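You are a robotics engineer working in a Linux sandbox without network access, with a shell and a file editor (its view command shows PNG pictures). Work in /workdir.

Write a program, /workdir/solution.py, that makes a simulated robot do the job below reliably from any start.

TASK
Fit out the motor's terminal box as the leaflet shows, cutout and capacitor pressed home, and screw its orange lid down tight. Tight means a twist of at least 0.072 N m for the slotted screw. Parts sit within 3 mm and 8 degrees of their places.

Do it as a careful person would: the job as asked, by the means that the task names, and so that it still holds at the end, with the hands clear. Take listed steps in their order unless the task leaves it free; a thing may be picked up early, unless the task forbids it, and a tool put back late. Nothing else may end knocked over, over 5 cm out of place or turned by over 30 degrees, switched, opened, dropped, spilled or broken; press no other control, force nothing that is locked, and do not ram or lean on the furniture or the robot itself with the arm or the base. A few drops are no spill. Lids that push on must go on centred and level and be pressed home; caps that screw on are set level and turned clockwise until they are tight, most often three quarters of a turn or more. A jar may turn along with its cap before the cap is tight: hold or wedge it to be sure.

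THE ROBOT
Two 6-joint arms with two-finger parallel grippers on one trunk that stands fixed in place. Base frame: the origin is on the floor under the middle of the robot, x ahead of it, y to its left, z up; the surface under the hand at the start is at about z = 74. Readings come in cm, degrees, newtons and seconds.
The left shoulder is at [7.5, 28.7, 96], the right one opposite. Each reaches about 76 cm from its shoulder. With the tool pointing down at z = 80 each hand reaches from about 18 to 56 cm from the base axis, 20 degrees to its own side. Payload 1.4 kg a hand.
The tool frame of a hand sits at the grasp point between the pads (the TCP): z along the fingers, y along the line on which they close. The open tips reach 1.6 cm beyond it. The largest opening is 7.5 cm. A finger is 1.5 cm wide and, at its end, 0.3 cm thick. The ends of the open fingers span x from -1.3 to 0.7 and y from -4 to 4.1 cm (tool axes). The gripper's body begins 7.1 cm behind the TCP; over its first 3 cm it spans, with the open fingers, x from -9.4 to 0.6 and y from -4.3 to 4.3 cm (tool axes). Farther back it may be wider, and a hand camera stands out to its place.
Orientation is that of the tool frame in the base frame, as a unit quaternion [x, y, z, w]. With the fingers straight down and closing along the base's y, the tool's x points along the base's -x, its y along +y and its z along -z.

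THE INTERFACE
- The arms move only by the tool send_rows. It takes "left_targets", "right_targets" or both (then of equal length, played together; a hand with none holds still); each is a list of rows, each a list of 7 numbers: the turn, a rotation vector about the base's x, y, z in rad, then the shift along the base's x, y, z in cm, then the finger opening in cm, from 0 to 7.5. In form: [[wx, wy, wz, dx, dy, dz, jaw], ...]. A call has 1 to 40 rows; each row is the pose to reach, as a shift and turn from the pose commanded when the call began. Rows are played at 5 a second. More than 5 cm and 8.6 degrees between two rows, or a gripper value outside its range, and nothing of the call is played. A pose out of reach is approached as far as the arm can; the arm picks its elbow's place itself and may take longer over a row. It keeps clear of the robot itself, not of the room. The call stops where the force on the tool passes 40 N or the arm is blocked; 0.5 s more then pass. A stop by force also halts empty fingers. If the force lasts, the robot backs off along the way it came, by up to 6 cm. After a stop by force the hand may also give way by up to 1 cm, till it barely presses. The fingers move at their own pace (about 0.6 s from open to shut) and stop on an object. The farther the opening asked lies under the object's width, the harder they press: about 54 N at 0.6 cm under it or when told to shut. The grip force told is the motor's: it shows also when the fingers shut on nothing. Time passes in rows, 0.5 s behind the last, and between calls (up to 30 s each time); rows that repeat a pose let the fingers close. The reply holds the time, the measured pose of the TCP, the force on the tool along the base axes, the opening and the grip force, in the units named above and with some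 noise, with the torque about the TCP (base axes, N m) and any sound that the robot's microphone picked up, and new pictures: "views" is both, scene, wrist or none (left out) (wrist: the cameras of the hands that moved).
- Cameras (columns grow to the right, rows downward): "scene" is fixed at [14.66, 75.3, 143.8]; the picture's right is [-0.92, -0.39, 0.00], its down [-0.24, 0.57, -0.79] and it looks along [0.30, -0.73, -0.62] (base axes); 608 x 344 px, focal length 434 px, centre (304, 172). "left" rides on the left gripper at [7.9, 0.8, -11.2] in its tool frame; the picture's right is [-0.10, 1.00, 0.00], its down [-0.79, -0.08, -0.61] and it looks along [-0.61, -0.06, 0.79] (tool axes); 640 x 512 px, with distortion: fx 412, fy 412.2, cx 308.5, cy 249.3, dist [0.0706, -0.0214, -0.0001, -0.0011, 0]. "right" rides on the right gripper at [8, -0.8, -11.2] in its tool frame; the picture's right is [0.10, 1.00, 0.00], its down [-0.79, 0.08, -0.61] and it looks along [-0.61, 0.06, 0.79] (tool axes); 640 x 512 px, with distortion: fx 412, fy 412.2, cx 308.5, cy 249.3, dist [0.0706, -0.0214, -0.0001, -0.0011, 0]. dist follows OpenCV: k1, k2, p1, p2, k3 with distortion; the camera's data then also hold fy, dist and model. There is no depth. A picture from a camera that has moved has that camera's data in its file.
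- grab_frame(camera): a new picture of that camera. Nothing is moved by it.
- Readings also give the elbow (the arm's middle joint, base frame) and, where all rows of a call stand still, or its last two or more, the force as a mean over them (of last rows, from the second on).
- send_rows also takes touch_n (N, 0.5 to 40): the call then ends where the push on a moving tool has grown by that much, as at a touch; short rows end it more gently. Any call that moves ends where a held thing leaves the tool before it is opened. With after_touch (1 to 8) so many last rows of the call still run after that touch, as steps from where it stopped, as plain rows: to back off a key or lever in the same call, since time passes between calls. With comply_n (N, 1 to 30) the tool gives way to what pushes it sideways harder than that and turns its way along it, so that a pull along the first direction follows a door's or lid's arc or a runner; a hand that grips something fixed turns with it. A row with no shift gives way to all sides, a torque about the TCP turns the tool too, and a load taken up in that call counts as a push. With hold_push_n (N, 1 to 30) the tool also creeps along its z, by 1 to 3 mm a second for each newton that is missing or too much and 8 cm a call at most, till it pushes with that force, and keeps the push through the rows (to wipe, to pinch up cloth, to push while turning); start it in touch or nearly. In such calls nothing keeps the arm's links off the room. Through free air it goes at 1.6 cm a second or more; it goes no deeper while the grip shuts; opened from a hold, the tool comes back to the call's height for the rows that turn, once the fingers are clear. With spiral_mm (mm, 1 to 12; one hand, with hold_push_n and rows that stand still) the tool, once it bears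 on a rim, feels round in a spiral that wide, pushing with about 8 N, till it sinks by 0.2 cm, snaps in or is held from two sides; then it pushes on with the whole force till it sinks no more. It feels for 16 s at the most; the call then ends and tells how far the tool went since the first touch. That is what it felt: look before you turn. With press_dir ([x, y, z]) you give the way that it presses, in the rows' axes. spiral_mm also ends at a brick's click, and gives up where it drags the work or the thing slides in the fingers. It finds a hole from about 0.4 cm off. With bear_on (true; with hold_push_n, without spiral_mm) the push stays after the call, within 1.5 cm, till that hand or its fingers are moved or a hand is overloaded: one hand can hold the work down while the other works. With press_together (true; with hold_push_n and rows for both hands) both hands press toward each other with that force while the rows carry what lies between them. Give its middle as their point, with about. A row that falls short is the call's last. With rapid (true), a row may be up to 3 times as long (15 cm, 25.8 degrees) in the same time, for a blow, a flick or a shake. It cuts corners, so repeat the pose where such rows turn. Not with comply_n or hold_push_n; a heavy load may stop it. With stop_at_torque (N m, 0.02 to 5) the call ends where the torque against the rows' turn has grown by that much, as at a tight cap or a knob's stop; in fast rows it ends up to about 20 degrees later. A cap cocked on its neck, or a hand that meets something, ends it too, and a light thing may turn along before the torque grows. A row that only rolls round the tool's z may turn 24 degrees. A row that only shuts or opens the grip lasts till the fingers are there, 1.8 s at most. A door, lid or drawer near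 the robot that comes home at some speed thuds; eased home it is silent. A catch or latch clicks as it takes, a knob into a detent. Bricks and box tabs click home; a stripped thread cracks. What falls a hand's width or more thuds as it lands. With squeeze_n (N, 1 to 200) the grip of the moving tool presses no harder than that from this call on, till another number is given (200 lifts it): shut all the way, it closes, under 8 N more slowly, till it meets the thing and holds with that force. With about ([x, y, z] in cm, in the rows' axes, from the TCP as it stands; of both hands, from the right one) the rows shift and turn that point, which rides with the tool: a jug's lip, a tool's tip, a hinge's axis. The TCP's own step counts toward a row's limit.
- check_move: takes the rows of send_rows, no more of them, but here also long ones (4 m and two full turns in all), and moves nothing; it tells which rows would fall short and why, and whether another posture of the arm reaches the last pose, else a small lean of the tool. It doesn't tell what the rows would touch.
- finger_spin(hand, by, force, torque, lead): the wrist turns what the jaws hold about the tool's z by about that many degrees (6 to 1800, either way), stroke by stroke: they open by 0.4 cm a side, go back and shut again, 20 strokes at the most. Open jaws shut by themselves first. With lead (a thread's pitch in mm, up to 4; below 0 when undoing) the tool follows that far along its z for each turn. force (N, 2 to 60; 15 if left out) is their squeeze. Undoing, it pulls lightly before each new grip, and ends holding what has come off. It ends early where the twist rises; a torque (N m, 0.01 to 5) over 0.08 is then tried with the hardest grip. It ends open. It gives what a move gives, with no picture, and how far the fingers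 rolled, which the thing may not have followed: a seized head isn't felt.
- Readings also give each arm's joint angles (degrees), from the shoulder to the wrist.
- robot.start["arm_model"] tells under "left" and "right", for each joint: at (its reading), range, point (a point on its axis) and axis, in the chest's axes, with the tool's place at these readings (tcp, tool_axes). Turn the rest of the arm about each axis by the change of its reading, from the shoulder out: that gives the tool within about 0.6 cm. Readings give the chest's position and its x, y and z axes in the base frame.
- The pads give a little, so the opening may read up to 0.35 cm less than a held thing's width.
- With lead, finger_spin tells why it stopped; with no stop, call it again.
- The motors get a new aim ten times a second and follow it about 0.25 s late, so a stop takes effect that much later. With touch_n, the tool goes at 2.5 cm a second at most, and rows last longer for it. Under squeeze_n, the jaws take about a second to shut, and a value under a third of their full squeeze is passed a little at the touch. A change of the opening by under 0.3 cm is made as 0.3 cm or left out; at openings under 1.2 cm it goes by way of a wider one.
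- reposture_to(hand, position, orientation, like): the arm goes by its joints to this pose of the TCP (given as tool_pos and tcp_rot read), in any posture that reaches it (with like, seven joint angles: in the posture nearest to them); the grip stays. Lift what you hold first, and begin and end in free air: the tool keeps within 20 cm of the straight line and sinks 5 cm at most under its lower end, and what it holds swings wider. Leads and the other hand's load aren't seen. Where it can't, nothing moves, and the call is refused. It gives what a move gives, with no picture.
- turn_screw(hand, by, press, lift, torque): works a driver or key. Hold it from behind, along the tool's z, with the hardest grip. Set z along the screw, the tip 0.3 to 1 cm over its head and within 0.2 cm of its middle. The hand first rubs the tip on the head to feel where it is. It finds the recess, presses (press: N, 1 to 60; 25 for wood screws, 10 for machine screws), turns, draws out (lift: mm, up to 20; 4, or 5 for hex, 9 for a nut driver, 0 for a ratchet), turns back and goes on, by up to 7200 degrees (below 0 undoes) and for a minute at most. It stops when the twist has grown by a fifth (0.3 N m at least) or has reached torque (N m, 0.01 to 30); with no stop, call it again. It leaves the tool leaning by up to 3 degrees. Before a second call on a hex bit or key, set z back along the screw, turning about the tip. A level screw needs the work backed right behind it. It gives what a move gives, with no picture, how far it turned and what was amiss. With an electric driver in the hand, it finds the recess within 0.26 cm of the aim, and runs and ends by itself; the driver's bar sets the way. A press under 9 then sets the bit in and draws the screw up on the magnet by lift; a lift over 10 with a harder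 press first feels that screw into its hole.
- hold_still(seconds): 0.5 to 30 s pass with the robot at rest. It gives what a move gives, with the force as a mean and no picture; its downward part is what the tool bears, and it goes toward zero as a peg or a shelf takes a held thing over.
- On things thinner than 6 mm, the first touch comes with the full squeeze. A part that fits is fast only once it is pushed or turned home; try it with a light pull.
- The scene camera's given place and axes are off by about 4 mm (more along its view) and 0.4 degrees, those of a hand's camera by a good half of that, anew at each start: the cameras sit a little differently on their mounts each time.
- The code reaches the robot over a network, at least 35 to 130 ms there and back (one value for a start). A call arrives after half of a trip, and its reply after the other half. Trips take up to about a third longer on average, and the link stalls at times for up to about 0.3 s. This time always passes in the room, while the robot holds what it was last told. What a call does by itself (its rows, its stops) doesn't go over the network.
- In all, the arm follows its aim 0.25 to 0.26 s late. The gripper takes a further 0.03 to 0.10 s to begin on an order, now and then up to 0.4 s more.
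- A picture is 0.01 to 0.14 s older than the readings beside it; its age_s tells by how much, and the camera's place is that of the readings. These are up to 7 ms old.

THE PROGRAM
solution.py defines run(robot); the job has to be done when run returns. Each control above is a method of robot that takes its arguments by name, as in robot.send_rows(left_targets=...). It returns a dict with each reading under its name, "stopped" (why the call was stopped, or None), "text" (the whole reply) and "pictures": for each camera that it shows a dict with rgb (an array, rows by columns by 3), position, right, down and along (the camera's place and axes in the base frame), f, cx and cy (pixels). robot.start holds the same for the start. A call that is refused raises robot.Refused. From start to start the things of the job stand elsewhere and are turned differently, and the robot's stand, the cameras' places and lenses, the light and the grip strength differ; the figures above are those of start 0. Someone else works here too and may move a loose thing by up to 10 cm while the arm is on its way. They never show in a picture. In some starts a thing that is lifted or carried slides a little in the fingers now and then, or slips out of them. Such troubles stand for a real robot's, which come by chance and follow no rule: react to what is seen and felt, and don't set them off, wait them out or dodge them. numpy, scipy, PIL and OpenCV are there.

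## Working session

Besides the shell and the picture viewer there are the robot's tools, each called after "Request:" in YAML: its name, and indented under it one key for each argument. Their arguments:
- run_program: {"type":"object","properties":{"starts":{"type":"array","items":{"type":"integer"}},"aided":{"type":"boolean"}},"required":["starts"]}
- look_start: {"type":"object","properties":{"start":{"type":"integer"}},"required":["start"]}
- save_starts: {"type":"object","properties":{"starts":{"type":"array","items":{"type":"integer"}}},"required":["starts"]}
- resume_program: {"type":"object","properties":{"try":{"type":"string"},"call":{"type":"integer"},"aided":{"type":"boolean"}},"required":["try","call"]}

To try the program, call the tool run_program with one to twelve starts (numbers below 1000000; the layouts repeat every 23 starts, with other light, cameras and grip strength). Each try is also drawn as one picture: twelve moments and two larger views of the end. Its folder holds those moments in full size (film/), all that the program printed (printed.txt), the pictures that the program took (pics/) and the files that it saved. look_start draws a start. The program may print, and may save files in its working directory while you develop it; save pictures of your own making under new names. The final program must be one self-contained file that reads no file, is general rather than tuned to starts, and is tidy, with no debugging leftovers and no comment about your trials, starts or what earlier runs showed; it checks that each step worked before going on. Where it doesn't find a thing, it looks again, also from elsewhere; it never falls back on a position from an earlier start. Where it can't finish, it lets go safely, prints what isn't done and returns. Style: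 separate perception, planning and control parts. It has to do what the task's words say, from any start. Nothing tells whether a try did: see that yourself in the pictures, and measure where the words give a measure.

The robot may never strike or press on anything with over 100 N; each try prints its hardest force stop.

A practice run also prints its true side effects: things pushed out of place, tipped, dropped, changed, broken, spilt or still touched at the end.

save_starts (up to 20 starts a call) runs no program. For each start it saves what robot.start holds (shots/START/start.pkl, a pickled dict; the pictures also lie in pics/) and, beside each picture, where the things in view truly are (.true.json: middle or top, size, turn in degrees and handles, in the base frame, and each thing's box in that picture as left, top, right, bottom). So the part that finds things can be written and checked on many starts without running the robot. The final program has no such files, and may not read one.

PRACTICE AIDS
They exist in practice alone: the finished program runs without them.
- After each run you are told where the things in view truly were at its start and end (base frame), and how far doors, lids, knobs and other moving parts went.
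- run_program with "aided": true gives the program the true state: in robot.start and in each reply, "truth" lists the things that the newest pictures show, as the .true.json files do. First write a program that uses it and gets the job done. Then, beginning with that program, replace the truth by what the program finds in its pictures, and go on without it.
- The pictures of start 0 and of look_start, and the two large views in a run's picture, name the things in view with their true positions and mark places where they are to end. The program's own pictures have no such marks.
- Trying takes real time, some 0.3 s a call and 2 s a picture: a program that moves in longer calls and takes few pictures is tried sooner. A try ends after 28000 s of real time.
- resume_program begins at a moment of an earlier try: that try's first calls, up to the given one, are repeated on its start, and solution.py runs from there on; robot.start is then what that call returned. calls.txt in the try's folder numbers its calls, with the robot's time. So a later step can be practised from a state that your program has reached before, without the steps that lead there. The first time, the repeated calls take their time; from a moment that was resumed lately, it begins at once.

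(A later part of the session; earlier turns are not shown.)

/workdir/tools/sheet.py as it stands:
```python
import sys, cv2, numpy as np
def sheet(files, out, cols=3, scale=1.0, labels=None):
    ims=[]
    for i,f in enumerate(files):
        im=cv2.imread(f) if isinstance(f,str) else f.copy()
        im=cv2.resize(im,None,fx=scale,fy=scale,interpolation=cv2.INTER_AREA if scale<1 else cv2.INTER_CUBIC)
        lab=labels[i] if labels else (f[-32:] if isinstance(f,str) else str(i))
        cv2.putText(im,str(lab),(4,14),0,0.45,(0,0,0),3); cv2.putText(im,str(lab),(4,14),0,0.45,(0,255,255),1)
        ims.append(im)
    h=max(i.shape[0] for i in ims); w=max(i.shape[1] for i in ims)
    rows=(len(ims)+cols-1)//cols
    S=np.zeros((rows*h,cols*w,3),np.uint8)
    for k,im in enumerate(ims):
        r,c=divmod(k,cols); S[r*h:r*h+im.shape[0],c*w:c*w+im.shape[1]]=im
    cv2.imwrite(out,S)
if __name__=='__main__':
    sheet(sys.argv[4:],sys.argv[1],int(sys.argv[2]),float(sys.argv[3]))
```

```bash
cd /workdir; cut -c1-170 runs/064_start37/log.txt | grep -v "bear\| hold \|lid off\|Trying\|CHECK\|  tips\| again" | sed -n '/put the lid/,/tighten the screw in hole 4/p' | sed 's/site [0-9.]* part/p/' | head -120
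```

```text
[254 t=453] ===== put the lid on
[257 t=460] PLAN lid [ 31.95 -64.54] rest 0 score 0.92 right final lean 0 cost 4.1  true ([32.3, -64.1, 75.7], 0, 88.0)
picked lid right w5.72 lean 0/0 cost 4.1 [-0.3 -0.   2.4] [-0.25 -0.01  2.48] 5.63
  grip change [ 0. -1. -0.] [ 0.05 -0.01  0.08] goal
  273 aim 0 off [-5.41  0.03  3.19] p 0.93 [-0.24  2.48] (-5.3, 0.0, 4.4, 0, 0.0)
  276 aim 0 off [5.34 0.02 2.64] p 0.92 [-0.24  2.48] (5.4, 0.0, 3.9, 1, 0.0)
  on [-0.24 -0.02 -0.02  0.03 -0.06  0.08]
[285 t=510] lid_on_box [-0.24 -0.95 -0.26 -0.04 -0.05  0.16] [(0.1, 0.0, 1.3, 0, 0.0)]
[285 t=510] ===== set screw 1
[288 t=518] PLAN screw [ 46.81 -43.18] rest 0 score 0.83 right final lean -34 cost 8.9  true ([47.1, -42.2, 74.4], 79, 73.0)
picked screw right w0.92 lean -34/45 cost 8.9 [ 0.03 -0.    1.37] [-0.05 -0.01  1.27] 0.74
  grip change [-0.  0. -0.] [-0.08 -0.01 -0.1 ] goal
  302 aim 0 off [-0.14 -0.05  2.94] p 0.82 [-0.03  1.28] (-4.2, -5.4, 2.3, 3, 19.0)
  304 aim 0 off [0.08 0.01 2.19] p 0.59 [-0.08  1.25] (-4.0, -5.3, 1.7, 3, 19.0)
  306 aim 0 off [-0.01  0.01  1.96] p 0.76 [-0.03  1.28] (-4.1, -5.3, 1.5, 3, 19.0)
  308 aim 0 off [0.05 0.4  1.83] p 0.94 [-0.09  1.25] (-4.1, -4.9, 1.3, 3, 21.0)
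  310 aim [-0.01 -0.07  0.32] off [-0.19 -0.19  1.18] p 0.55 [-0.09  1.25] (-4.3, -5.5, 0.7, 3, 21.0)
[315 t=576] seated [ 1.01 -0.63 -0.09  0.02  0.05 -0.08] [(-4.2, -5.4, 0.4, 0, 17.0)]
[315 t=576] ===== set screw 2
[319 t=590] PLAN screw [ 43.65 -11.54] rest 0 score 0.78 right stop [ 36.69 -48.78] lean 15 cost 13.4  true ([44.0, -11.1, 74.4], 79, 70.0)
picked screw right w0.92 lean 15/15 cost 13.4 [-0.26 -0.    1.24] [-0.46  0.03  1.47] 0.77
  grip change [ 0.  0. -1.] [-0.2   0.03  0.23] goal
[335 t=632] put down [ 36.68 -48.91]
[337 t=635] PLAN screw [ 36.63 -49.03] rest 0 score 1.00 right final lean -34 cost 8.9  true ([37.4, -48.9, 74.3], 80, -83.0)
picked screw right w0.92 lean -34/45 cost 8.9 [ 0.03 -0.    1.37] [-0.05 -0.02  1.27] 0.77
  grip change [0. 0. 0.] [-0.08 -0.02 -0.1 ] goal
  351 aim [-0.01 -0.07  0.32] off [-0.36  0.01  2.98] p 0.56 [-0.32  1.68] (-4.2, -5.4, 0.4, 0, 17.0)
  353 aim [-0.01 -0.07  0.32] off [-0.18 -0.07  2.28] p 0.68 [-0.29  1.69] (-4.2, -5.4, 0.4, 0, 17.0)
  355 aim [-0.01 -0.07  0.32] off [ 0.09 -0.04  2.18] p 0.65 [-0.29  1.69] (-4.2, -5.4, 0.4, 0, 17.0)
  357 aim [-0.01 -0.07  0.32] off [0.17 0.08 1.85] p 0.81 [-0.07  1.26] (-4.2, -5.4, 0.4, 0, 17.0)
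  359 aim [-0.08  0.01  0.36] off [-0.21  0.09  1.56] p 0.88 [-0.07  1.25] (-4.2, -5.4, 0.4, 0, 17.0)
  370 aim [-0.08  0.01  0.36] off [-1.14  0.06  0.69] p 0.78 [-0.73  0.83] (-4.2, -5.4, 0.4, 0, 17.0)
  372 aim [-0.08  0.01  0.36] off [-0.81  0.11  2.11] p 0.88 [-0.93  0.69] (-4.2, -5.4, 0.4, 0, 17.0)
  374 aim [-0.08  0.01  0.36] off [0.24 0.06 2.62] p 0.59 [-0.77  0.81] (-4.2, -5.4, 0.4, 0, 17.0)
  376 aim [-0.08  0.01  0.36] off [0.17 0.01 2.59] p 0.94 [-0.05  1.31] (-4.2, -5.4, 0.4, 0, 17.0)
  378 aim [-0.08  0.01  0.36] off [0.61 0.04 2.6 ] p 0.82 [-0.04  1.32] (-4.2, -5.4, 0.4, 0, 17.0)
  380 aim [-0.08  0.01  0.36] off [-0.17  0.1   2.58] p 0.73 [-0.03  1.33] (-4.2, -5.4, 0.4, 0, 17.0)
  382 aim [-0.08  0.01  0.36] off [-0.07  0.06  1.29] p 0.80 [-0.05  1.31] (-4.2, -5.4, 0.4, 0, 17.0)
  [384 t=712.8] heard: thud
[387 t=715] seated None [(-4.2, -5.4, 0.4, 0, 17.0)]
[389 t=718] seated [ 0.01  0.63 -0.01 -0.15  0.36  0.08] [(-4.2, -5.4, 0.4, 0, 17.0)]
[389 t=718] ===== set screw 3
[391 t=721] PLAN screw [ 32.43 -23.76] rest 0 score 0.78 right stop [41.69 -8.78] lean 5 cost 14.5  true ([33.1, -24.1, 74.4], 79, -21.0)
picked screw right w1.8 lean 4/5 cost 14.5 [-0.09  0.55  1.15] [-0.24  0.49  1.39] 1.73
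  grip change [-0. -0. -1.] [-0.15 -0.06  0.24] goal
[406 t=753] put down [41.8  -8.75]
[408 t=755] PLAN screw [41.7 -8.9] rest 0 score 1.00 right final lean -34 cost 8.9  true ([42.4, -8.7, 74.3], 80, 84.0)
picked screw right w0.92 lean -34/45 cost 8.9 [ 0.03 -0.    1.37] [ 0.05 -0.01  1.24] 0.77
  grip change [0. 0. 0.] [ 0.01 -0.01 -0.12] goal
  422 aim [-0.08  0.01  0.36] off [-0.05  0.46  2.87] p 0.61 [-0.23  1.65] (4.3, -5.2, 2.7, 1, 16.0)
  424 aim [-0.08  0.01  0.36] off [-0.08  0.15  2.26] p 0.65 [-0.25  1.64] (4.3, -5.6, 2.1, 1, 13.0)
  426 aim [-0.08  0.01  0.36] off [ 0.21 -0.2   2.01] p 0.61 [-0.22  1.65] (4.5, -5.8, 2.0, 1, 12.0)
  428 aim [-0.08  0.01  0.36] off [0.46 0.45 1.47] p 0.69 [-0.23  1.65] (4.8, -5.3, 1.7, 3, 13.0)
  430 aim [ 0.   -0.    0.02] off [-0.21 -0.63  0.89] p 0.64 [-0.31  1.02] (4.2, -5.9, 0.9, 1, 12.0)
  432 aim [ 0.   -0.    0.02] off [ 0.2  -0.76  1.96] p 0.56 [-0.8   0.69] (4.6, -5.4, 2.1, 2, 12.0)
  434 aim [ 0.   -0.    0.02] off [0.25 0.18 2.04] p 0.53 [-0.6   0.84] (4.6, -4.6, 2.3, 2, 13.0)
[436 t=808] TROUBLE the screw is not in the fingers as it should be
[446 t=824] put down [35.84 -6.91]
[448 t=826] PLAN screw [35.05 -7.58] rest 0 score 1.00 right final lean -34 cost 8.9  true ([35.4, -7.8, 74.3], 80, -132.0)
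picked screw right w0.92 lean -34/45 cost 8.9 [ 0.03 -0.    1.37] [ 0.03 -0.01  1.26] 0.77
  grip change [0. 0. 0.] [-0.   -0.01 -0.11] goal
  461 aim [ 0.   -0.    0.02] off [-0.    0.41  3.  ] p 0.83 [-0.19  1.7 ] (4.4, -5.1, 2.7, 1, -134.0)
  463 aim [ 0.   -0.    0.02] off [-0.06  0.13  2.12] p 0.50 [-0.01  1.23] (4.4, -5.4, 1.8, 1, -136.0)
  465 aim [ 0.   -0.    0.02] off [ 0.19 -0.13  2.05] p 0.65 [0.08 1.29] (4.6, -5.8, 1.9, 1, -137.0)
  467 aim [ 0.   -0.    0.02] off [0.37 0.34 1.55] p 0.76 [0.07 1.29] (4.8, -5.3, 1.7, 3, -137.0)
  469 aim [-0.   -0.02  0.08] off [-0.19 -0.62  0.88] p 0.64 [-0.31  1.05] (4.2, -5.8, 0.9, 1, -137.0)
  471 aim [-0.   -0.02  0.08] off [ 0.18 -0.61  2.2 ] p 0.47 [-0.7   0.78] (4.6, -5.2, 2.2, 3, -137.0)
[473 t=873] TROUBLE the screw is not in the fingers as it should be
[478 t=884] TROUBLE the screw is not in the fingers as it should be
[483 t=890] put down [36.09 -7.28]
[485 t=892] PLAN screw [34.81 -7.36] rest 0 score 1.00 right final lean -34 cost 8.9  true ([35.3, -7.7, 74.3], 80, 56.0)
picked screw right w0.92 lean -34/45 cost 8.9 [ 0.03 -0.    1.37] [ 0.05 -0.01  1.23] 0.77
  grip change [0. 0. 0.] [ 0.02 -0.01 -0.14] goal
  498 aim [-0.   -0.02  0.08] off [-0.04  0.24  3.02] p 0.67 [0.  1.2] (4.5, -5.2, 2.6, 1, 76.0)
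  500 aim [-0.   -0.02  0.08] off [0.03 0.09 2.09] p 0.61 [-0.23  1.62] (4.5, -5.4, 1.7, 1, 75.0)
  502 aim [-0.   -0.02  0.08] off [ 0.29 -0.09  2.07] p 0.65 [-0.17  1.66] (4.7, -5.6, 1.8, 0, 74.0)
  504 aim [-0.   -0.02  0.08] off [ 0.15 -0.    2.08] p 0.72 [-0.17  1.66] (4.6, -5.5, 1.8, 0, 74.0)
  506 aim [-0.   -0.02  0.08] off [-0.09 -0.21  0.88] p 0.75 [-0.35  0.98] (4.2, -5.6, 0.5, 0, 74.0)
[511 t=935] seated [-0.18 -1.41  0.1  -0.02 -0.06 -0.26] [(-4.3, -5.5, 0.4, 0, 17.0), (4.2, -5.6, 0.4, 0, 74.0)]
[511 t=935] ===== set screw 4
[515 t=948] PLAN screw [ 29.81 -21.72] rest 0 score 0.75 right final lean -34 cost 9.2  true ([30.4, -21.4, 74.3], 80, 102.0)
picked screw right w0.92 lean -34/45 cost 9.2 [ 0.03 -0.    1.37] [-0.4  -0.01  1.06] 0.77
  grip change [-0.  0. -0.] [-0.44 -0.01 -0.31] goal
  531 aim [-0.   -0.02  0.08] off [ 0.23 -0.09  3.2 ] p 0.65 [-0.8   0.79] (3.9, 6.1, 2.8, 1, 55.0)
  533 aim [-0.   -0.02  0.08] off [ 0.2  -0.03  2.52] p 0.56 [-0.82  0.78] (3.9, 6.2, 2.2, 1, 55.0)
[535 t=987] TROUBLE the screw is not in the fingers as it should be
[540 t=997] TROUBLE the screw is not in the fingers as it should be
[545 t=1004] put down [36.09 -7.17]
[547 t=1006] PLAN screw [35.08 -7.31] rest 0 score 1.00 right final lean -39 cost 9.0  true ([35.5, -7.6, 74.3], 80, -131.0)
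picked screw right w0.92 lean -39/40 cost 9.0 [ 0.04 -0.    1.38] [-0.02 -0.01  1.4 ] 0.77
  grip change [ 0. -0.  0.] [-0.06 -0.01  0.02] goal
  560 aim [-0.   -0.02  0.08] off [-0.09  0.1   3.13] p 0.71 [-0.06  1.37] (4.2, 5.7, 2.8, 2, -65.0)
  562 aim [-0.   -0.02  0.08] off [-0.12  0.21  2.5 ] p 0.72 [0.13 1.49] (4.3, 5.7, 2.1, 2, -66.0)
  564 aim [-0.   -0.02  0.08] off [-0.04  0.24  2.21] p 0.56 [0.27 2.15] (4.7, 5.3, 1.7, 2, -66.0)
  566 aim [-0.   -0.02  0.08] off [ 1.01 -0.41  2.12] p 0.83 [0.12 1.5 ] (4.7, 5.0, 1.7, 1, -66.0)
[568 t=1043] TROUBLE the box does not look as expected
[578 t=1060] put down [35.95 -6.59]
[581 t=1067] PLAN screw [36.08 -6.69] rest 0 score 1.00 right final lean -39 cost 9.0  true ([36.7, -7.1, 74.3], 80, -122.0)
  [592 t=1091.3] stopped in row 2 (right hand): the held thing left the tool; the commanded pose is now the measured one
[593 t=1092] TROUBLE stopped in row 2 (right hand): the held thing left the tool; the commanded pose is now the measured one
[598 t=1102] stock [('screw', [38.0, -13.0])]
[600 t=1105] PLAN screw [ 38.01 -13.43] rest 0 score 0.83 right stop [ 36.69 -48.78] lean 0 cost 13.8  true ([37.7, -13.2, 74.3], 80, 97.0)
picked screw right w1.8 lean 0/0 cost 13.8 [-0.1  -0.55  1.15] [-0.08 -0.51  1.  ] 1.7
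  grip change [-1. -0.  2.] [ 0.02  0.04 -0.15] goal
[619 t=1147] put down [ 36.84 -48.69]
[621 t=1149] PLAN screw [ 36.74 -48.88] rest 0 score 1.00 right final lean -39 cost 9.0  true ([37.5, -48.7, 74.3], 80, -84.0)
picked screw right w0.92 lean -39/40 cost 9.0 [ 0.04 -0.    1.38] [-0.09 -0.01  1.43] 0.7
  grip change [ 0. -0.  0.] [-0.13 -0.01  0.06] goal
  635 aim [-0.   -0.02  0.08] off [ 0.02 -0.07  3.15] p 0.79 [-0.07  1.45] (4.2, -5.6, 0.4, 0, 74.0)
  637 aim [-0.   -0.02  0.08] off [ 0.08 -0.07  2.41] p 0.79 [-0.06  1.45] (4.2, -5.6, 0.4, 0, 74.0)
  639 aim [-0.   -0.02  0.08] off [ 0.01 -0.14  1.97] p 0.86 [-0.06  1.45] (4.2, -5.6, 0.4, 0, 74.0)
  641 aim [-0.   -0.02  0.08] off [ 0.1  -0.01  1.69] p 0.79 [-0.06  1.45] (4.2, -5.6, 0.4, 0, 74.0)
  643 aim [-0.   -0.03  0.2 ] off [-0.08  0.02  1.7 ] p 0.79 [-0.06  1.45] (4.2, -5.6, 0.4, 0, 74.0)
  645 aim [ 0.01 -0.05  0.24] off [-0.12 -0.15  1.06] p 0.77 [-0.33  1.87] (4.2, -5.6, 0.4, 0, 74.0)
[650 t=1197] seated [ 1.04 -0.6   0.23  0.43 -0.04 -0.04] [(4.1, 5.6, 0.4, 19, -14.0), (4.2, -5.6, 0.4, 0, 74.0)]
[650 t=1197] ===== tighten the screw in hole 1
[650 t=1197] STROKES ('right', 185, -45)
[687 t=1318] head 0.32356542740193106 [(3.5, 6.2, 0.3, 67, -28.0), (-4.3, -5.5, 0.2, 0, 29.0), (4.3, -5.5, 0.4, 0, 74.0)]
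[687 t=1318] ===== tighten the screw in hole 4
```

```bash
cd /workdir; python tools/sheet.py tmp/a.jpg 5 0.9 runs/064_start37/{304,351,359,370,372,382,424,428,430,432,531,564,566}_slotted.jpg runs/064_start37/{389,650}_seated.jpg; sed -n '/^def fit_held/,/^def /p' src/35_finding.py; sed -n '/^class Doubt/,/^def /p' src/*.py
```

```text
class Doubt:
    """Guesses at how far a held part truly is from where the pictures put it, which is least sure along the line
    of sight. Each touch-down that is stopped makes some of them less likely."""

    def __init__(self, sight, rng, count=2500):
        self.errors = rng.normal(0, 0.04, (count, 3)) + 0.11 * rng.standard_t(3, (count, 1)) * sight
        self.weights = np.full(count, 1 / count)

    def stopped_at(self, offset, ledges):
        truly = offset + self.errors
        aside = np.linalg.norm(truly[:, :2], axis=1)
        on_ledge = sum(np.exp(-0.5 * ((truly[:, 2] - ledge) / 0.06) ** 2) for ledge in ledges)
        jammed = (truly[:, 2] < max(ledges)) & (aside < 0.2)
        self.weights *= (0.15 + ramp(aside, 0.03, 0.12)) * on_ledge + 0.08 * jammed + 0.004
        self.weights /= self.weights.sum()

    def aim(self, rng):
        """The seeming offset at which the part most likely is right over its seat."""
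        tried = self.errors[rng.choice(len(self.errors), 150, p=self.weights)]
        near = np.exp(-np.sum((tried[:, None, :2] - self.errors[:, :2]) ** 2, 2) / (2 * 0.06**2)) * self.weights
        best = near[near.sum(1).argmax()]
        return -best @ self.errors / best.sum()


# ======================================================================================
# Control of one arm. Poses and postures are true ones: the readings corrected by the calibration.
# ======================================================================================

PLAY, STRAIGHTEST_ELBOW = np.radians([1.1, 28.0])


class Trouble(Exception):
    """A step went wrong in a way that looking again and starting over may mend."""


class Stopped(Trouble):
    """The robot ended a call early."""


class Missing(Trouble):
    """A part was not found, or something else is wrong that starting over will not mend."""


class Hand:
    def __init__(self, robot, name):
        self.robot, self.name = robot, name
        self.told, self.arm, self.mount, self.wood = Arm(name), Arm(name), CAMERA_MOUNT[name], None
        self.snapped, self.anchored = False, True
        self.take(robot.start)
        self.command, self.lead = self.read.copy(), np.zeros(6)
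        self.jaw = float(np.clip(self.opening, 0, FULL_OPENING))

    def take(self, reply):
        """Fuses the rounded joint angles and the rounded tool pose of a reply."""
        name, side = self.name, 1 if self.name == "left" else -1
        angles = np.radians(reply[name + "_joint angles"])[[0, 1, 3, 4, 5, 6]]
        joints = (angles - (0, 0, 0, 0, np.pi / 2, 0)) * (-side, 1, 1, 1, side, side)
        tool = frame(Rotation.from_quat(reply[name + "_tcp_rot"]).as_matrix(), reply[name + "_tool_pos"])
        model = self.told.forward(joints)
        miss = np.r_[log_rot(tool[:3, :3] @ model[:3, :3].T), tool[:3, 3] - model[:3, 3], np.zeros(6)]
        scale = np.r_[[1e-3] * 3, [7e-3] * 3, [6e-4] * 6]
        rows = np.vstack([self.told.jacobian(joints), np.eye(6)]) / scale[:, None]
        self.read = joints + np.linalg.lstsq(rows, miss / scale, rcond=None)[0]
        self.opening, self.force = reply[name + "_opening"], np.array(reply[name + "_force"])
        self.reply = reply

    @property
    def posture(self):
        return self.read + self.arm.error(self.read)

    @property
    def pose(self):
        return self.arm.forward(self.posture)

    def play(self, commands, jaws, **options):
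        """Plays one row for each command (joint angles as they are read)."""
        origin, tools = self.told.forward(self.command), self.told.forward(np.array(commands))
        rows = np.c_[log_rot(tools[:, :3, :3] @ origin[:3, :3].T), tools[:, :3, 3] - origin[:3, 3], jaws]
        try:
            self.take(self.robot.send_rows(**{self.name + "_targets": rows.tolist()}, **options))
        except self.robot.Refused as refusal:
            raise Stopped(f"a move was refused ({refusal})") from refusal
        self.command, self.jaw = commands[-1], jaws[-1]
        self.snapped |= "snap" in self.reply["text"] or "click" in self.reply["text"]
        if self.reply["stopped"] or "out of reach" in self.reply["text"]:
            reason = self.reply["stopped"] or f"a pose was out of the {self.name} arm's reach"
            self.anchor()
            raise Stopped(reason)

    def anchor(self):
        """Commands the pose that is read. Rows count from the commanded pose, which a stop leaves unknown."""
        self.command, self.lead, self.anchored = self.read.copy(), np.zeros(6), False
        tool = self.told.forward(self.command)
        pose = {"position": tool[:3, 3].tolist(), "orientation": Rotation.from_matrix(tool[:3, :3]).as_quat().tolist()}
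        with contextlib.suppress(self.robot.Refused):
            self.take(self.robot.reposture_to(hand=self.name, like=list(self.reply[self.name + "_joint angles"]), **pose))
            self.anchored = not self.reply["stopped"]

    def send(self, commands, pace=1.0, **options):
        """Goes through commands, split into rows of a length that the robot takes. The elbow is kept bent, as a
        stretched arm neither keeps its course nor reads forces well."""
        rows, last = [], self.command
        for command in commands:
            command = command + max(STRAIGHTEST_ELBOW - command[2], 0) * np.array([0, -0.5, 1, -0.5, 0, 0])
            probe = self.told.forward(last + (command - last) * np.linspace(0, 1, 9)[:, None])
            length = np.linalg.norm(np.diff(probe[:, :3, 3], axis=0), axis=1).max() * 8 / 3.5
            turn = max(angle_between(probe[:-1], probe[1:]).max() * 8 / 8.0, np.degrees(np.abs(command - last).max()) / 9.0)
            count = int(max(length, turn) / pace) + 1
            rows += [last + (command - last) * k / count for k in range(1, count + 1)]
            last = command
        for first in range(0, len(rows), 20):
            self.play(rows[first : first + 20], [self.jaw] * len(rows[first : first + 20]), **options)

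    def rest(self, rows=2):
        self.send([self.command] * rows)

    def follow(self, postures, pace=1.0, **options):
        self.send([q - self.arm.error(q - self.arm.offsets) + self.lead for q in postures], pace, **options)

    def reach(self, pose, pace=0.5, **options):
        """Goes straight to a pose."""
        here = self.pose
        turn, way = log_rot(pose[:3, :3] @ here[:3, :3].T), pose[:3, 3] - here[:3, 3]
        count = int(max(np.linalg.norm(way) / 3.0, np.degrees(np.linalg.norm(turn)) / 6.0) / pace) + 1
        shares = np.arange(1, count + 1) / count
        poses = np.array([frame(exp_rot(s * turn) @ here[:3, :3], here[:3, 3] + s * way) for s in shares])
        self.follow(self.arm.solve(poses), **options)

    def settle(self, pose, tolerance=(0.08, 0.08, 0.2), tries=4, point=(0, 0, TIP_Z)):
        """Goes to a pose in free air and corrects the command till the arm has come to rest close to it."""
        goal = self.arm.solve(pose)
        for _ in range(tries):
            self.reach(pose)
            miss = (apply(pose, [point]) - apply(self.pose, [point]))[0]
            if np.all(np.abs(miss) < tolerance) and angle_between(pose, self.pose) < 1.0:
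                return True
            self.lead = np.clip(self.lead + 0.7 * (goal - self.posture), -0.08, 0.08)
        return False

    def dip(self, pose, high, low):
        """Rises to one height over a pose and comes straight down to another. Every joint comes in from the same
        side each time, so that friction and play shift the landing by the same amount."""
        line = self.arm.solve(np.array([shift(z=z) @ pose for z in np.linspace(high, low, int((high - low) / 0.25) + 2)]))
        way = (line[0] - line[-1]) / (high - low)
        aside = np.where(way > 0, 1, -1) * np.maximum(PLAY - 0.7 * np.abs(way), 0) * (1, 0.3, 0, 0, 1, 1)
        self.lead = np.zeros(6)
        self.follow([line[0], line[0] + aside, line[0] + aside, line[0] + 0.3 * aside, line[0], *line, line[-1]])

    def land(self, pose, high, low, tries=6):
        """Dips over a pose till the readings say that the tool is right above it; returns the pose commanded."""
        command = pose
        for count in range(tries):
            self.dip(command, high, low)
            miss = twist(inverse(self.pose) @ shift(z=low) @ pose)
            if np.linalg.norm(miss * (6, 6, 6, 1, 1, 0.4)) < 0.05 + 0.015 * count:
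                break
            command = command @ from_twist(miss / (1 + 0.3 * count))
        return command

    def bear(self, pose, point, newtons, rows=2):
        """Pushes straight down at a point: each joint is commanded on by as much as it gives under that load."""
        posture = self.arm.solve(pose)
        self.follow([posture + self.arm.give(posture, point, newtons)] * rows, 0.5)

    def ease(self):
        """Takes back whatever the arm presses with."""
        self.lead = np.zeros(6)
        self.follow([self.posture], 0.5)

    def set_jaw(self, opening, squeeze=200):
        self.jaw = float(np.clip(opening, 0, FULL_OPENING))
        self.send([self.command], squeeze_n=squeeze)

    def look(self):
        view = View(self.robot.grab_frame(camera=self.name)["pictures"][self.name])
        view.read = self.told.solve(view.pose @ inverse(CAMERA_MOUNT[self.name]))
        view.hand, view.opening = self.name, self.opening
        return self.place(view)

    def place(self, view):
        """Gives one of this hand's views the camera pose that the present calibration implies."""
        view.tool = self.arm.forward(view.read + self.arm.error(view.read))
        view.pose, view.wood = view.tool @ self.mount, self.wood
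        view.blind = view.paint(finger_shape(view.opening, np.vstack([FINGER, FINGER_ROOT[1:]])), view.tool, 3)
        view.blind[BODY_ROW:] = True
        return view


# ======================================================================================
# The job.
# ======================================================================================

PARKED = {"left": np.radians([50, -25, 105, 70, 0, 0]), "right": np.radians([-50, -25, 105, 70, 0, 0])}
ABOVE_ALL = TABLE_Z + 22
HARDEST_PRESS, TIGHT_TORQUE, STROKE_PRESS = 37, 0.12, 0.25


class Workcell:
    """The two arms and all that is known about the bench; moves the arms through free air and looks."""

    def __init__(self, robot):
        self.robot, self.rng = robot, np.random.default_rng(0)
        self.hands = {name: Hand(robot, name) for name in HANDS}
        self.usable, self.out = list(self.hands.values()), list(self.hands.values())
        self.box, self.clutter, self.scene = None, None, None
        self.loose, self.placed, self.views, self.sightings = [], [], [], {}
        self.load, self.lost = None, []

    def space(self, hand, without=None, planned=True):
        """The room for a hand, with the other arm parked or, if not planned ahead, where it is."""
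        other = next(h for h in self.hands.values() if h is not hand)
        things = arm_obstacles(other.arm, PARKED[other.name] if planned else other.posture, FULL_OPENING)
        if self.box is not None:
            things += motor_obstacles(self.box)
        if self.clutter is None:
            return Space(hand.arm, things, ABOVE_ALL)
        things += [o for part, seat in self.placed for o in part_obstacles(part, self.box @ seat)]
        things += [o for thing in self.loose if thing is not without for o in part_obstacles(thing.part, thing.pose)]
        return Space(hand.arm, things + [self.clutter])

    def drive(self, hand, posture):
        if not hand.anchored:
            hand.anchor()
        balls = hand_balls(hand.name, max(hand.jaw, hand.opening))
        if self.load and self.load.hand is hand:
            balls = np.vstack([balls, carried_balls(self.load.part, self.load.grip)])
        path = plan_path(self.space(hand, planned=False), hand.posture, posture, balls, self.rng)
        if path is None:
            raise Trouble(f"no free path for the {hand.name} arm")
        hand.lead = np.zeros(6)
        hand.follow([*path[1:], posture, posture, posture])

    def park(self, hand):
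        if hand in self.out:
            self.drive(hand, PARKED[hand.name])
            self.out.remove(hand)

    def travel(self, hand, posture):
        """Moves a hand to a posture, with the other one out of the way."""
        for other in [h for h in self.out if h is not hand]:
            self.park(other)
        self.out = [hand]
        self.drive(hand, posture)

    def visit(self, hand, postures):
        """Takes a picture from each of the postures that can be reached."""
        hand.jaw, views = FULL_OPENING, []
        for posture in tour(postures, hand.posture):
            try:
                self.travel(hand, posture)
            except Trouble:
                continue
            views.append(hand.look())
        return views

    def view_box(self, hand, count):
        space, middle = self.space(hand), self.box[:3, 3] - Z
        for distances in ((21, 32), (30, 45)):
            postures, cost = viewpoints(space, middle, distances, self.rng, 55, keep=1500)
            if len(postures) > 10:
                break
        used = [view.read for view, fit in self.sightings.items() if fit and view.hand == hand.name]
        self.views += self.visit(hand, spread_out(postures, cost, count, used))

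    def calibrate(self):
        """Fits both arms' models and the box's pose to all pictures so far."""
        for hand in self.hands.values():
            own = [view for view in self.views if view.hand == hand.name]
            if len(own) > 2:
                hand.mount = find_mount(own[-12:])
        for view in self.views:
            if view not in self.sightings:
                fit = sight_box(self.hands[view.hand].place(view))
                self.sightings[view] = fit and Fit(inverse(view.pose) @ fit.pose, fit.information)
        seen = {view: fit for view, fit in self.sightings.items() if fit}
        if not seen:
            raise Trouble("the terminal box is not where it was seen")
        poses = np.array([view.pose @ fit.pose for view, fit in seen.items()])
        apart = np.linalg.norm(poses[:, None, :3, 3] - poses[:, :3, 3], axis=2) + angle_between(poses[:, None], poses) / 3
        middle = int(apart.sum(1).argmin())
        seen = dict(item for item, near in zip(seen.items(), apart[middle] < 12) if near)
        self.box = frame(rz(heading(poses[middle, :3, 0])), (*poses[middle, :2, 3], RIM_Z))
        rows = [(view.hand, view.read, self.hands[view.hand].mount @ fit.pose, fit) for view, fit in seen.items()]
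        arms, self.box, misses = calibrate(rows, self.box)
        for hand in self.hands.values():
            hand.arm = arms[hand.name]
            hand.wood = wood_colour([view for view in self.views if view.hand == hand.name], self.box)
        for view in self.views:
            self.hands[view.hand].place(view)
        good = [row[0] for row, miss in zip(rows, misses) if miss < 6]
        self.usable = [hand for hand in self.hands.values() if good.count(hand.name) > 1]
< truncated lines 292-720 >
...=rise) @ hand.pose, 0.3)
        hand.rest()

    def free_stop(self):
        """The station on the bench at which the held part is set down most easily."""
        load, space = self.load, self.space(self.load.hand)
        stops = bench_stops(load.part, range(min(len(load.part.rests), len(FLAT_RESTS))), space, self.clutter, self.box)
        tight = [Station(stop.pose, 0.5, stop.rise, -0.3) for stop in stops]
        for options in (stops, tight, [any_way_up(stop, load.part, load.grip, load.width) for stop in stops]):
            stop = load.easiest(options, space)
            if stop:
                return stop
        raise Missing(f"there is no room to set the {load.part.name} down")

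    def put_down(self, station=None):
        """Sets the held part down on the bench: at this station if the part lies well in the fingers for that."""
        load, hand = self.load, self.load.hand
        for _ in range(3):
            station, grip = station or self.free_stop(), load.grip
            self.travel(hand, hand.arm.solve(shift(z=station.rise) @ station.pose @ inverse(grip)))
            with contextlib.suppress(Trouble):
                load.check(hand.look())
            if not load.felt():
                raise Trouble(f"the {load.part.name} has slipped out of the fingers")
            if load.like(grip) or load.easiest([station], self.space(hand), 0.4):
                break
            station = None
        else:
            raise Trouble(f"the {load.part.name} keeps sliding in the fingers")
        hand.reach(shift(z=-0.7) @ station.pose @ inverse(load.grip), 0.15)
        hand.ease()
        rest = int(np.argmax([rest[2, :3] @ station.pose[2, :3] for rest in load.part.rests]))
        self.loose.append(Thing(load.part, rest, hand.pose @ load.grip))
        self.let_go(station.rise, station.spare)

    def site(self, hand):
        return Site(hand, self.box, self.placed)

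    def insert(self, station):
        """Sets the held part into its seat and lets go; returns the site as last seen, and the seat."""
        hand, kind = self.load.hand, Covering if self.load.part is LID else Approach
        approach = kind(self.load, self.site(hand), station, self.space(hand), self.rng)
        self.travel(hand, hand.arm.solve(approach.tool(approach.seating.above * Z)))
        hand.snapped = False
        approach.go_in()
        self.let_go(station.rise, station.spare)
        return approach.site, approach.seat

    def poise(self, place, newtons, opening, yaws):
        """Brings the fingertips over a place in the box's frame. Returns the hand, the tool's pose with them at
        the place, and where that is."""
        plan = plan_press([self.space(hand) for hand in self.usable], self.box @ shift(*place), newtons, opening, yaws)
        if plan is None:
            raise Missing("the fingertips cannot get to it")
        hand, tool = self.hands[plan[0]], inverse(self.box) @ plan[1]
        hand.jaw, site = opening, self.site(hand)
        self.travel(hand, hand.arm.solve(shift(z=3) @ self.box @ tool))
        site.sight()
        hand.settle(shift(z=0.9) @ site.pose @ tool, (0.08, 0.08, 0.2), 3)
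        return hand, site.pose @ tool, apply(site.pose, [place])[0]

    def centre_capacitor(self, seat):
        """Slides the capacitor along its clips by shutting the fingers lightly on its two ends."""
        hand, tool, _ = self.poise(seat[:3, 3] + 0.7 * Z, 0, FULL_OPENING, (0, 180))
        hand.settle(tool, (0.15, 0.06, 0.15), 3)
        hand.set_jaw(2 * CAPACITOR.high[1] - 0.2, 5)
        hand.set_jaw(FULL_OPENING)
        hand.reach(shift(z=3) @ tool, 0.3)

    def press_home(self, part, seat):
        """Presses on a part's top with the fingertips, harder and harder till it is heard to snap."""
        opening, sunk = (1.4, 0.25) if part is CAPACITOR else (0.0, 0.0)
        yaws = [yaw for yaw in range(0, 360, 10) if not opening or abs(wrap(yaw - 90, 180)) <= 30]
        hand, tool, top = self.poise(seat[:3, 3] + (part.high - sunk) * Z, HARDEST_PRESS, opening, yaws)
        hand.snapped = False
        hand.reach(shift(z=-0.25) @ tool, 0.15)
        with contextlib.suppress(Stopped):
            for newtons in np.arange(4, HARDEST_PRESS + 1, 3):
                if not hand.snapped:
                    hand.bear(shift(z=-0.25) @ tool, top, newtons)
        hand.follow([hand.arm.solve(tool)], 0.5)
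        hand.reach(shift(z=3) @ tool, 0.3)
        return hand.snapped

    def goals(self, part, seats):
        """The stations at which a part is let go over these seats."""
        seating, (spare, touch) = SEATINGS[part], {LID: (1.2, 0.1), SCREW: (0.7, 0.0)}.get(part, (0.5, 0.1))
        return [Station(self.box @ shift(z=seating.release) @ s, spare, seating.above - seating.release, touch) for s in seats]

    def plan(self, thing, goals):
        """The first move that brings a loose part towards one of the goals, or None."""
        part, spaces = thing.part, [self.space(hand, thing) for hand in self.usable]
        stops = functools.partial(bench_stops, part, range(thing.rest % len(FLAT_RESTS) + 1), spaces[0], self.clutter, self.box)
        moves = plan_moves(part, on_bench(part, thing.pose), goals, stops, spaces)
        return moves[0] if moves else plan_fetch(thing, stops(), spaces, self.rng)

    def next_move(self, thing, goals):
        """Plans a move. Where there is none, more looks clear the map, and then its margins are cut."""
        views = []
        for self.clutter.slack in (0.0, 0.0, 0.7, 1.5):
            move = self.plan(thing, goals)
            if move:
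                return move
            views.append(self.look_at(thing.pose[:3, 3], 25, views))
            self.study(views[-1:])
        raise Missing(f"the {thing.part.name} lies where it cannot be gripped")

    def target(self, move, goals):
        """The station that a move can end at, given how the part truly lies in the fingers; or None."""
        if self.load.like(move.grip):
            return move.target
        stations, nearer = (goals, 0.12) if move.final else ([move.target], 0.4)
        return self.load.easiest(stations, self.space(self.load.hand), nearer)

    def recover(self):
        """After trouble: lifts the hand clear and, if it still holds a part, sets that down on the bench."""
        for hand in self.out:
            with contextlib.suppress(Stopped):
                if not self.load and hand.jaw < hand.opening - 0.3:
                    hand.set_jaw(hand.opening + 0.8)
                hand.lead = np.zeros(6)
                hand.reach(shift(z=np.clip(RIM_Z + 5 - hand.pose[2, 3], 0, 3)) @ hand.pose, 0.3)
                hand.rest()
        if self.load and self.load.hand.opening > 0.25:
            self.put_down()
        elif self.load:
            self.lost.append(self.load.hand.pose[:3, 3])
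            self.load = None


class Job(Fitter):
    """The leaflet's steps, each tried till it is seen to have worked."""

    def __init__(self, robot):
        super().__init__(robot)
        self.holes = [frame(pos=hole + LID_PLATE * Z) for hole in HOLES]

    def persist(self, step, tries=8):
        """Does a step, and starts it over after any trouble that may be mended."""
        for attempt in range(tries):
            try:
                if attempt:
                    self.recover()
                return step()
            except Trouble as trouble:
                if isinstance(trouble, Missing) or attempt == tries - 1:
                    raise
                print(f"Trying again: {trouble}.")
            finally:
                if self.clutter:
                    self.clutter.slack = 0.0

    def look_over(self):
        self.persist(self.survey, 3)
        self.map_bench(list(PARTS) + [SCREW] * (len(self.holes) - 1))

    def bring(self, part, seats):
        """Fetches a part, if need be by way of other places on the bench, and sets it into one of the seats."""
        goals = self.goals(part, seats)
        for _ in range(6):
            thing = self.locate(part)
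            move = self.next_move(thing, goals)
            self.pick(thing, move)
            station = self.target(move, goals)
            if station and move.final:
                return self.insert(station)
            self.put_down(station)
        raise Trouble(f"the {part.name} does not get any nearer to its place")

    def sightings_of(self, place, distance, count=3, **wishes):
        """Pictures of a place in the box's frame from several sides, each with the site fitted to it."""
        views = []
        for _ in range(count):
            views.append(self.look_at(apply(self.box, [place])[0], distance, views, **wishes))
            site = self.site(self.hands[views[-1].hand])
            with contextlib.suppress(Trouble):
                yield site.fit_to(views[-1]), site

    def seated(self, part, site, seat):
        """How far a part is from its seat, in a picture by the hand that set it or else from elsewhere. Pictures
        that show it near its seat have to outnumber those that show it well away."""
        votes, tolerance = 0, {CAPACITOR: (0.3, 0.8, 0.45), SCREW: (0.45, 0.45, 0.6)}.get(part, (0.3, 0.3, 0.45))
        for view, site in itertools.chain([(site.sight(), site)], self.sightings_of(seat[:3, 3], 18, 4)):
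            pose = find_seated(view, part, site.pose @ seat, site.screens())
            if pose is not None:
                offset = (inverse(site.pose) @ pose - seat)[:3, 3]
                miss = np.linalg.norm(offset / tolerance)
                votes += int(miss < 1) - int(miss > 1.5)
                if votes > 0:
                    return offset
        self.lost.append(self.box[:3, 3])
        raise Trouble(f"the {part.name} is not in its place")

    def install(self, part):
        site, seat = self.bring(part, part.seats)
        snapped, offset = site.hand.snapped, self.seated(part, site, seat)
        self.placed.append((part, seat))
        return seat, offset, snapped

    def fit(self, part):
        seat, offset, snapped = self.persist(functools.partial(self.install, part))
        off_centre = itertools.chain([abs(offset[1]) > 0.15], itertools.repeat(True))

        def press():
            if part is CAPACITOR and next(off_centre):
                self.centre_capacitor(seat)
            if not self.press_home(part, seat):
                raise Trouble(f"the {part.name} has not snapped home")

        if SEATINGS[part].snaps and not snapped:
            self.persist(press, 4)

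    def lid_offset(self):
        """The lid's pose in the box's frame, seen from the side; None if no picture shows it on the box."""
        views = []
        for _ in range(4):
            views.append(self.look_at(self.box[:3, 3] - Z, 22, views, self.box[:3, 0], 72, apply(self.box, WALLS.points)))
            offset = lid_on_box(views[-1], self.box)
            if offset is not None:
                return offset
        return None

    def cover(self):
        """Puts the lid on, and lifts and sets it again till its holes are over the box's."""
        aim = np.eye(4)
        for count in range(6):
            _, seat = self.bring(LID, [aim @ seat for seat in LID.seats])
            self.placed.append((LID, np.eye(4)))
            offset = self.lid_offset()
            if offset is not None and abs(offset[1, 3]) < LID_PLAY + 0.02 * count and offset[2, 3] < LID_LIP / 2:
                return
            self.placed.pop()
            self.loose.append(Thing(LID, 0, self.box))
            self.loose[-1].pose = self.box @ (np.eye(4) if offset is None else offset)
            aim = aim if offset is None or abs(offset[1, 3]) > 0.25 else shift(y=-0.7 * offset[1, 3]) @ aim
        raise Trouble("the lid does not sit squarely on the box")

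    def screw_in(self, hole):
        """The entry of the screw that stands in a hole, among the placed parts; or None."""
        return next((p for p in self.placed if p[0] is SCREW and np.allclose(hole[:2, 3], p[1][:2, 3])), None)

    def start_screw(self):
        free = [hole for hole in self.holes if not self.screw_in(hole)]
        site, seat = self.bring(SCREW, [hole @ turn for hole in free for turn in SCREW.seats])
        self.seated(SCREW, site, seat @ shift(z=SCREW_STANDS))
        self.placed.append((SCREW, seat @ shift(z=SCREW_STANDS)))

    def screw_height(self, hole):
        """How high a screw's head stands over the lid, seen from the side; None if no picture shows it."""
        for view, site in self.sightings_of(hole[:3, 3], 15, along=self.box[:3, 1], steepest=65):
            height = head_height(view, site.pose @ hole, site.screens())
            if height is not None:
                return height
        return None

    def tighten(self, hole):
        screw = self.screw_in(hole)
        if screw is None:
            raise Missing("there is no screw in this hole")
        others = [entry for entry in self.placed if entry is not screw]
        self.placed = others
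        try:
            plan = plan_strokes([self.space(hand) for hand in self.usable], (self.box @ hole)[:3, 3])
            if plan is None:
                raise Missing("the screw cannot be reached for turning")
            hand = self.hands[plan[0]]
            hand.jaw = STROKE_OPENING
            self.travel(hand, hand.arm.solve(shift(z=STROKE_LIFT + 1) @ plan[1][0]))
            tight = Driver(self.site(hand), hole, inverse(self.box) @ plan[1]).tighten(1.4 * SCREW_TURN)
            hand.reach(shift(z=1.5) @ hand.pose)
            height = self.screw_height(hole)
        finally:
            self.placed = others + [screw]
        if not tight or height is None or height > SCREW_SEATED + 0.15:
            raise Trouble("a screw is not yet tight on the lid")
        self.placed = others + [(SCREW, hole @ shift(z=SCREW_SEATED))]

    def steps(self):
        """Each step's name, the step, and whether the later ones depend on it."""
        yield "look over the bench", self.look_over, True
        for part in FITTINGS:
            yield f"fit the {part.name}", functools.partial(self.fit, part), True
        yield "put the lid on", functools.partial(self.persist, self.cover), True
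        for number in range(len(self.holes)):
            yield f"set screw {number + 1}", functools.partial(self.persist, self.start_screw), False
        for number in (0, 3, 1, 2):
            turn = functools.partial(self.tighten, self.holes[number])
            yield f"tighten the screw in hole {number + 1}", functools.partial(self.persist, turn, 4), False

    def withdraw(self):
        """Sets down what a hand still holds and takes both arms away from the work."""
        for step in (self.recover, *(functools.partial(self.park, hand) for hand in self.hands.values())):
            try:
                self.persist(step, 3)
            except Trouble as trouble:
                print(f"While withdrawing: {trouble}.")


def run(robot):
```

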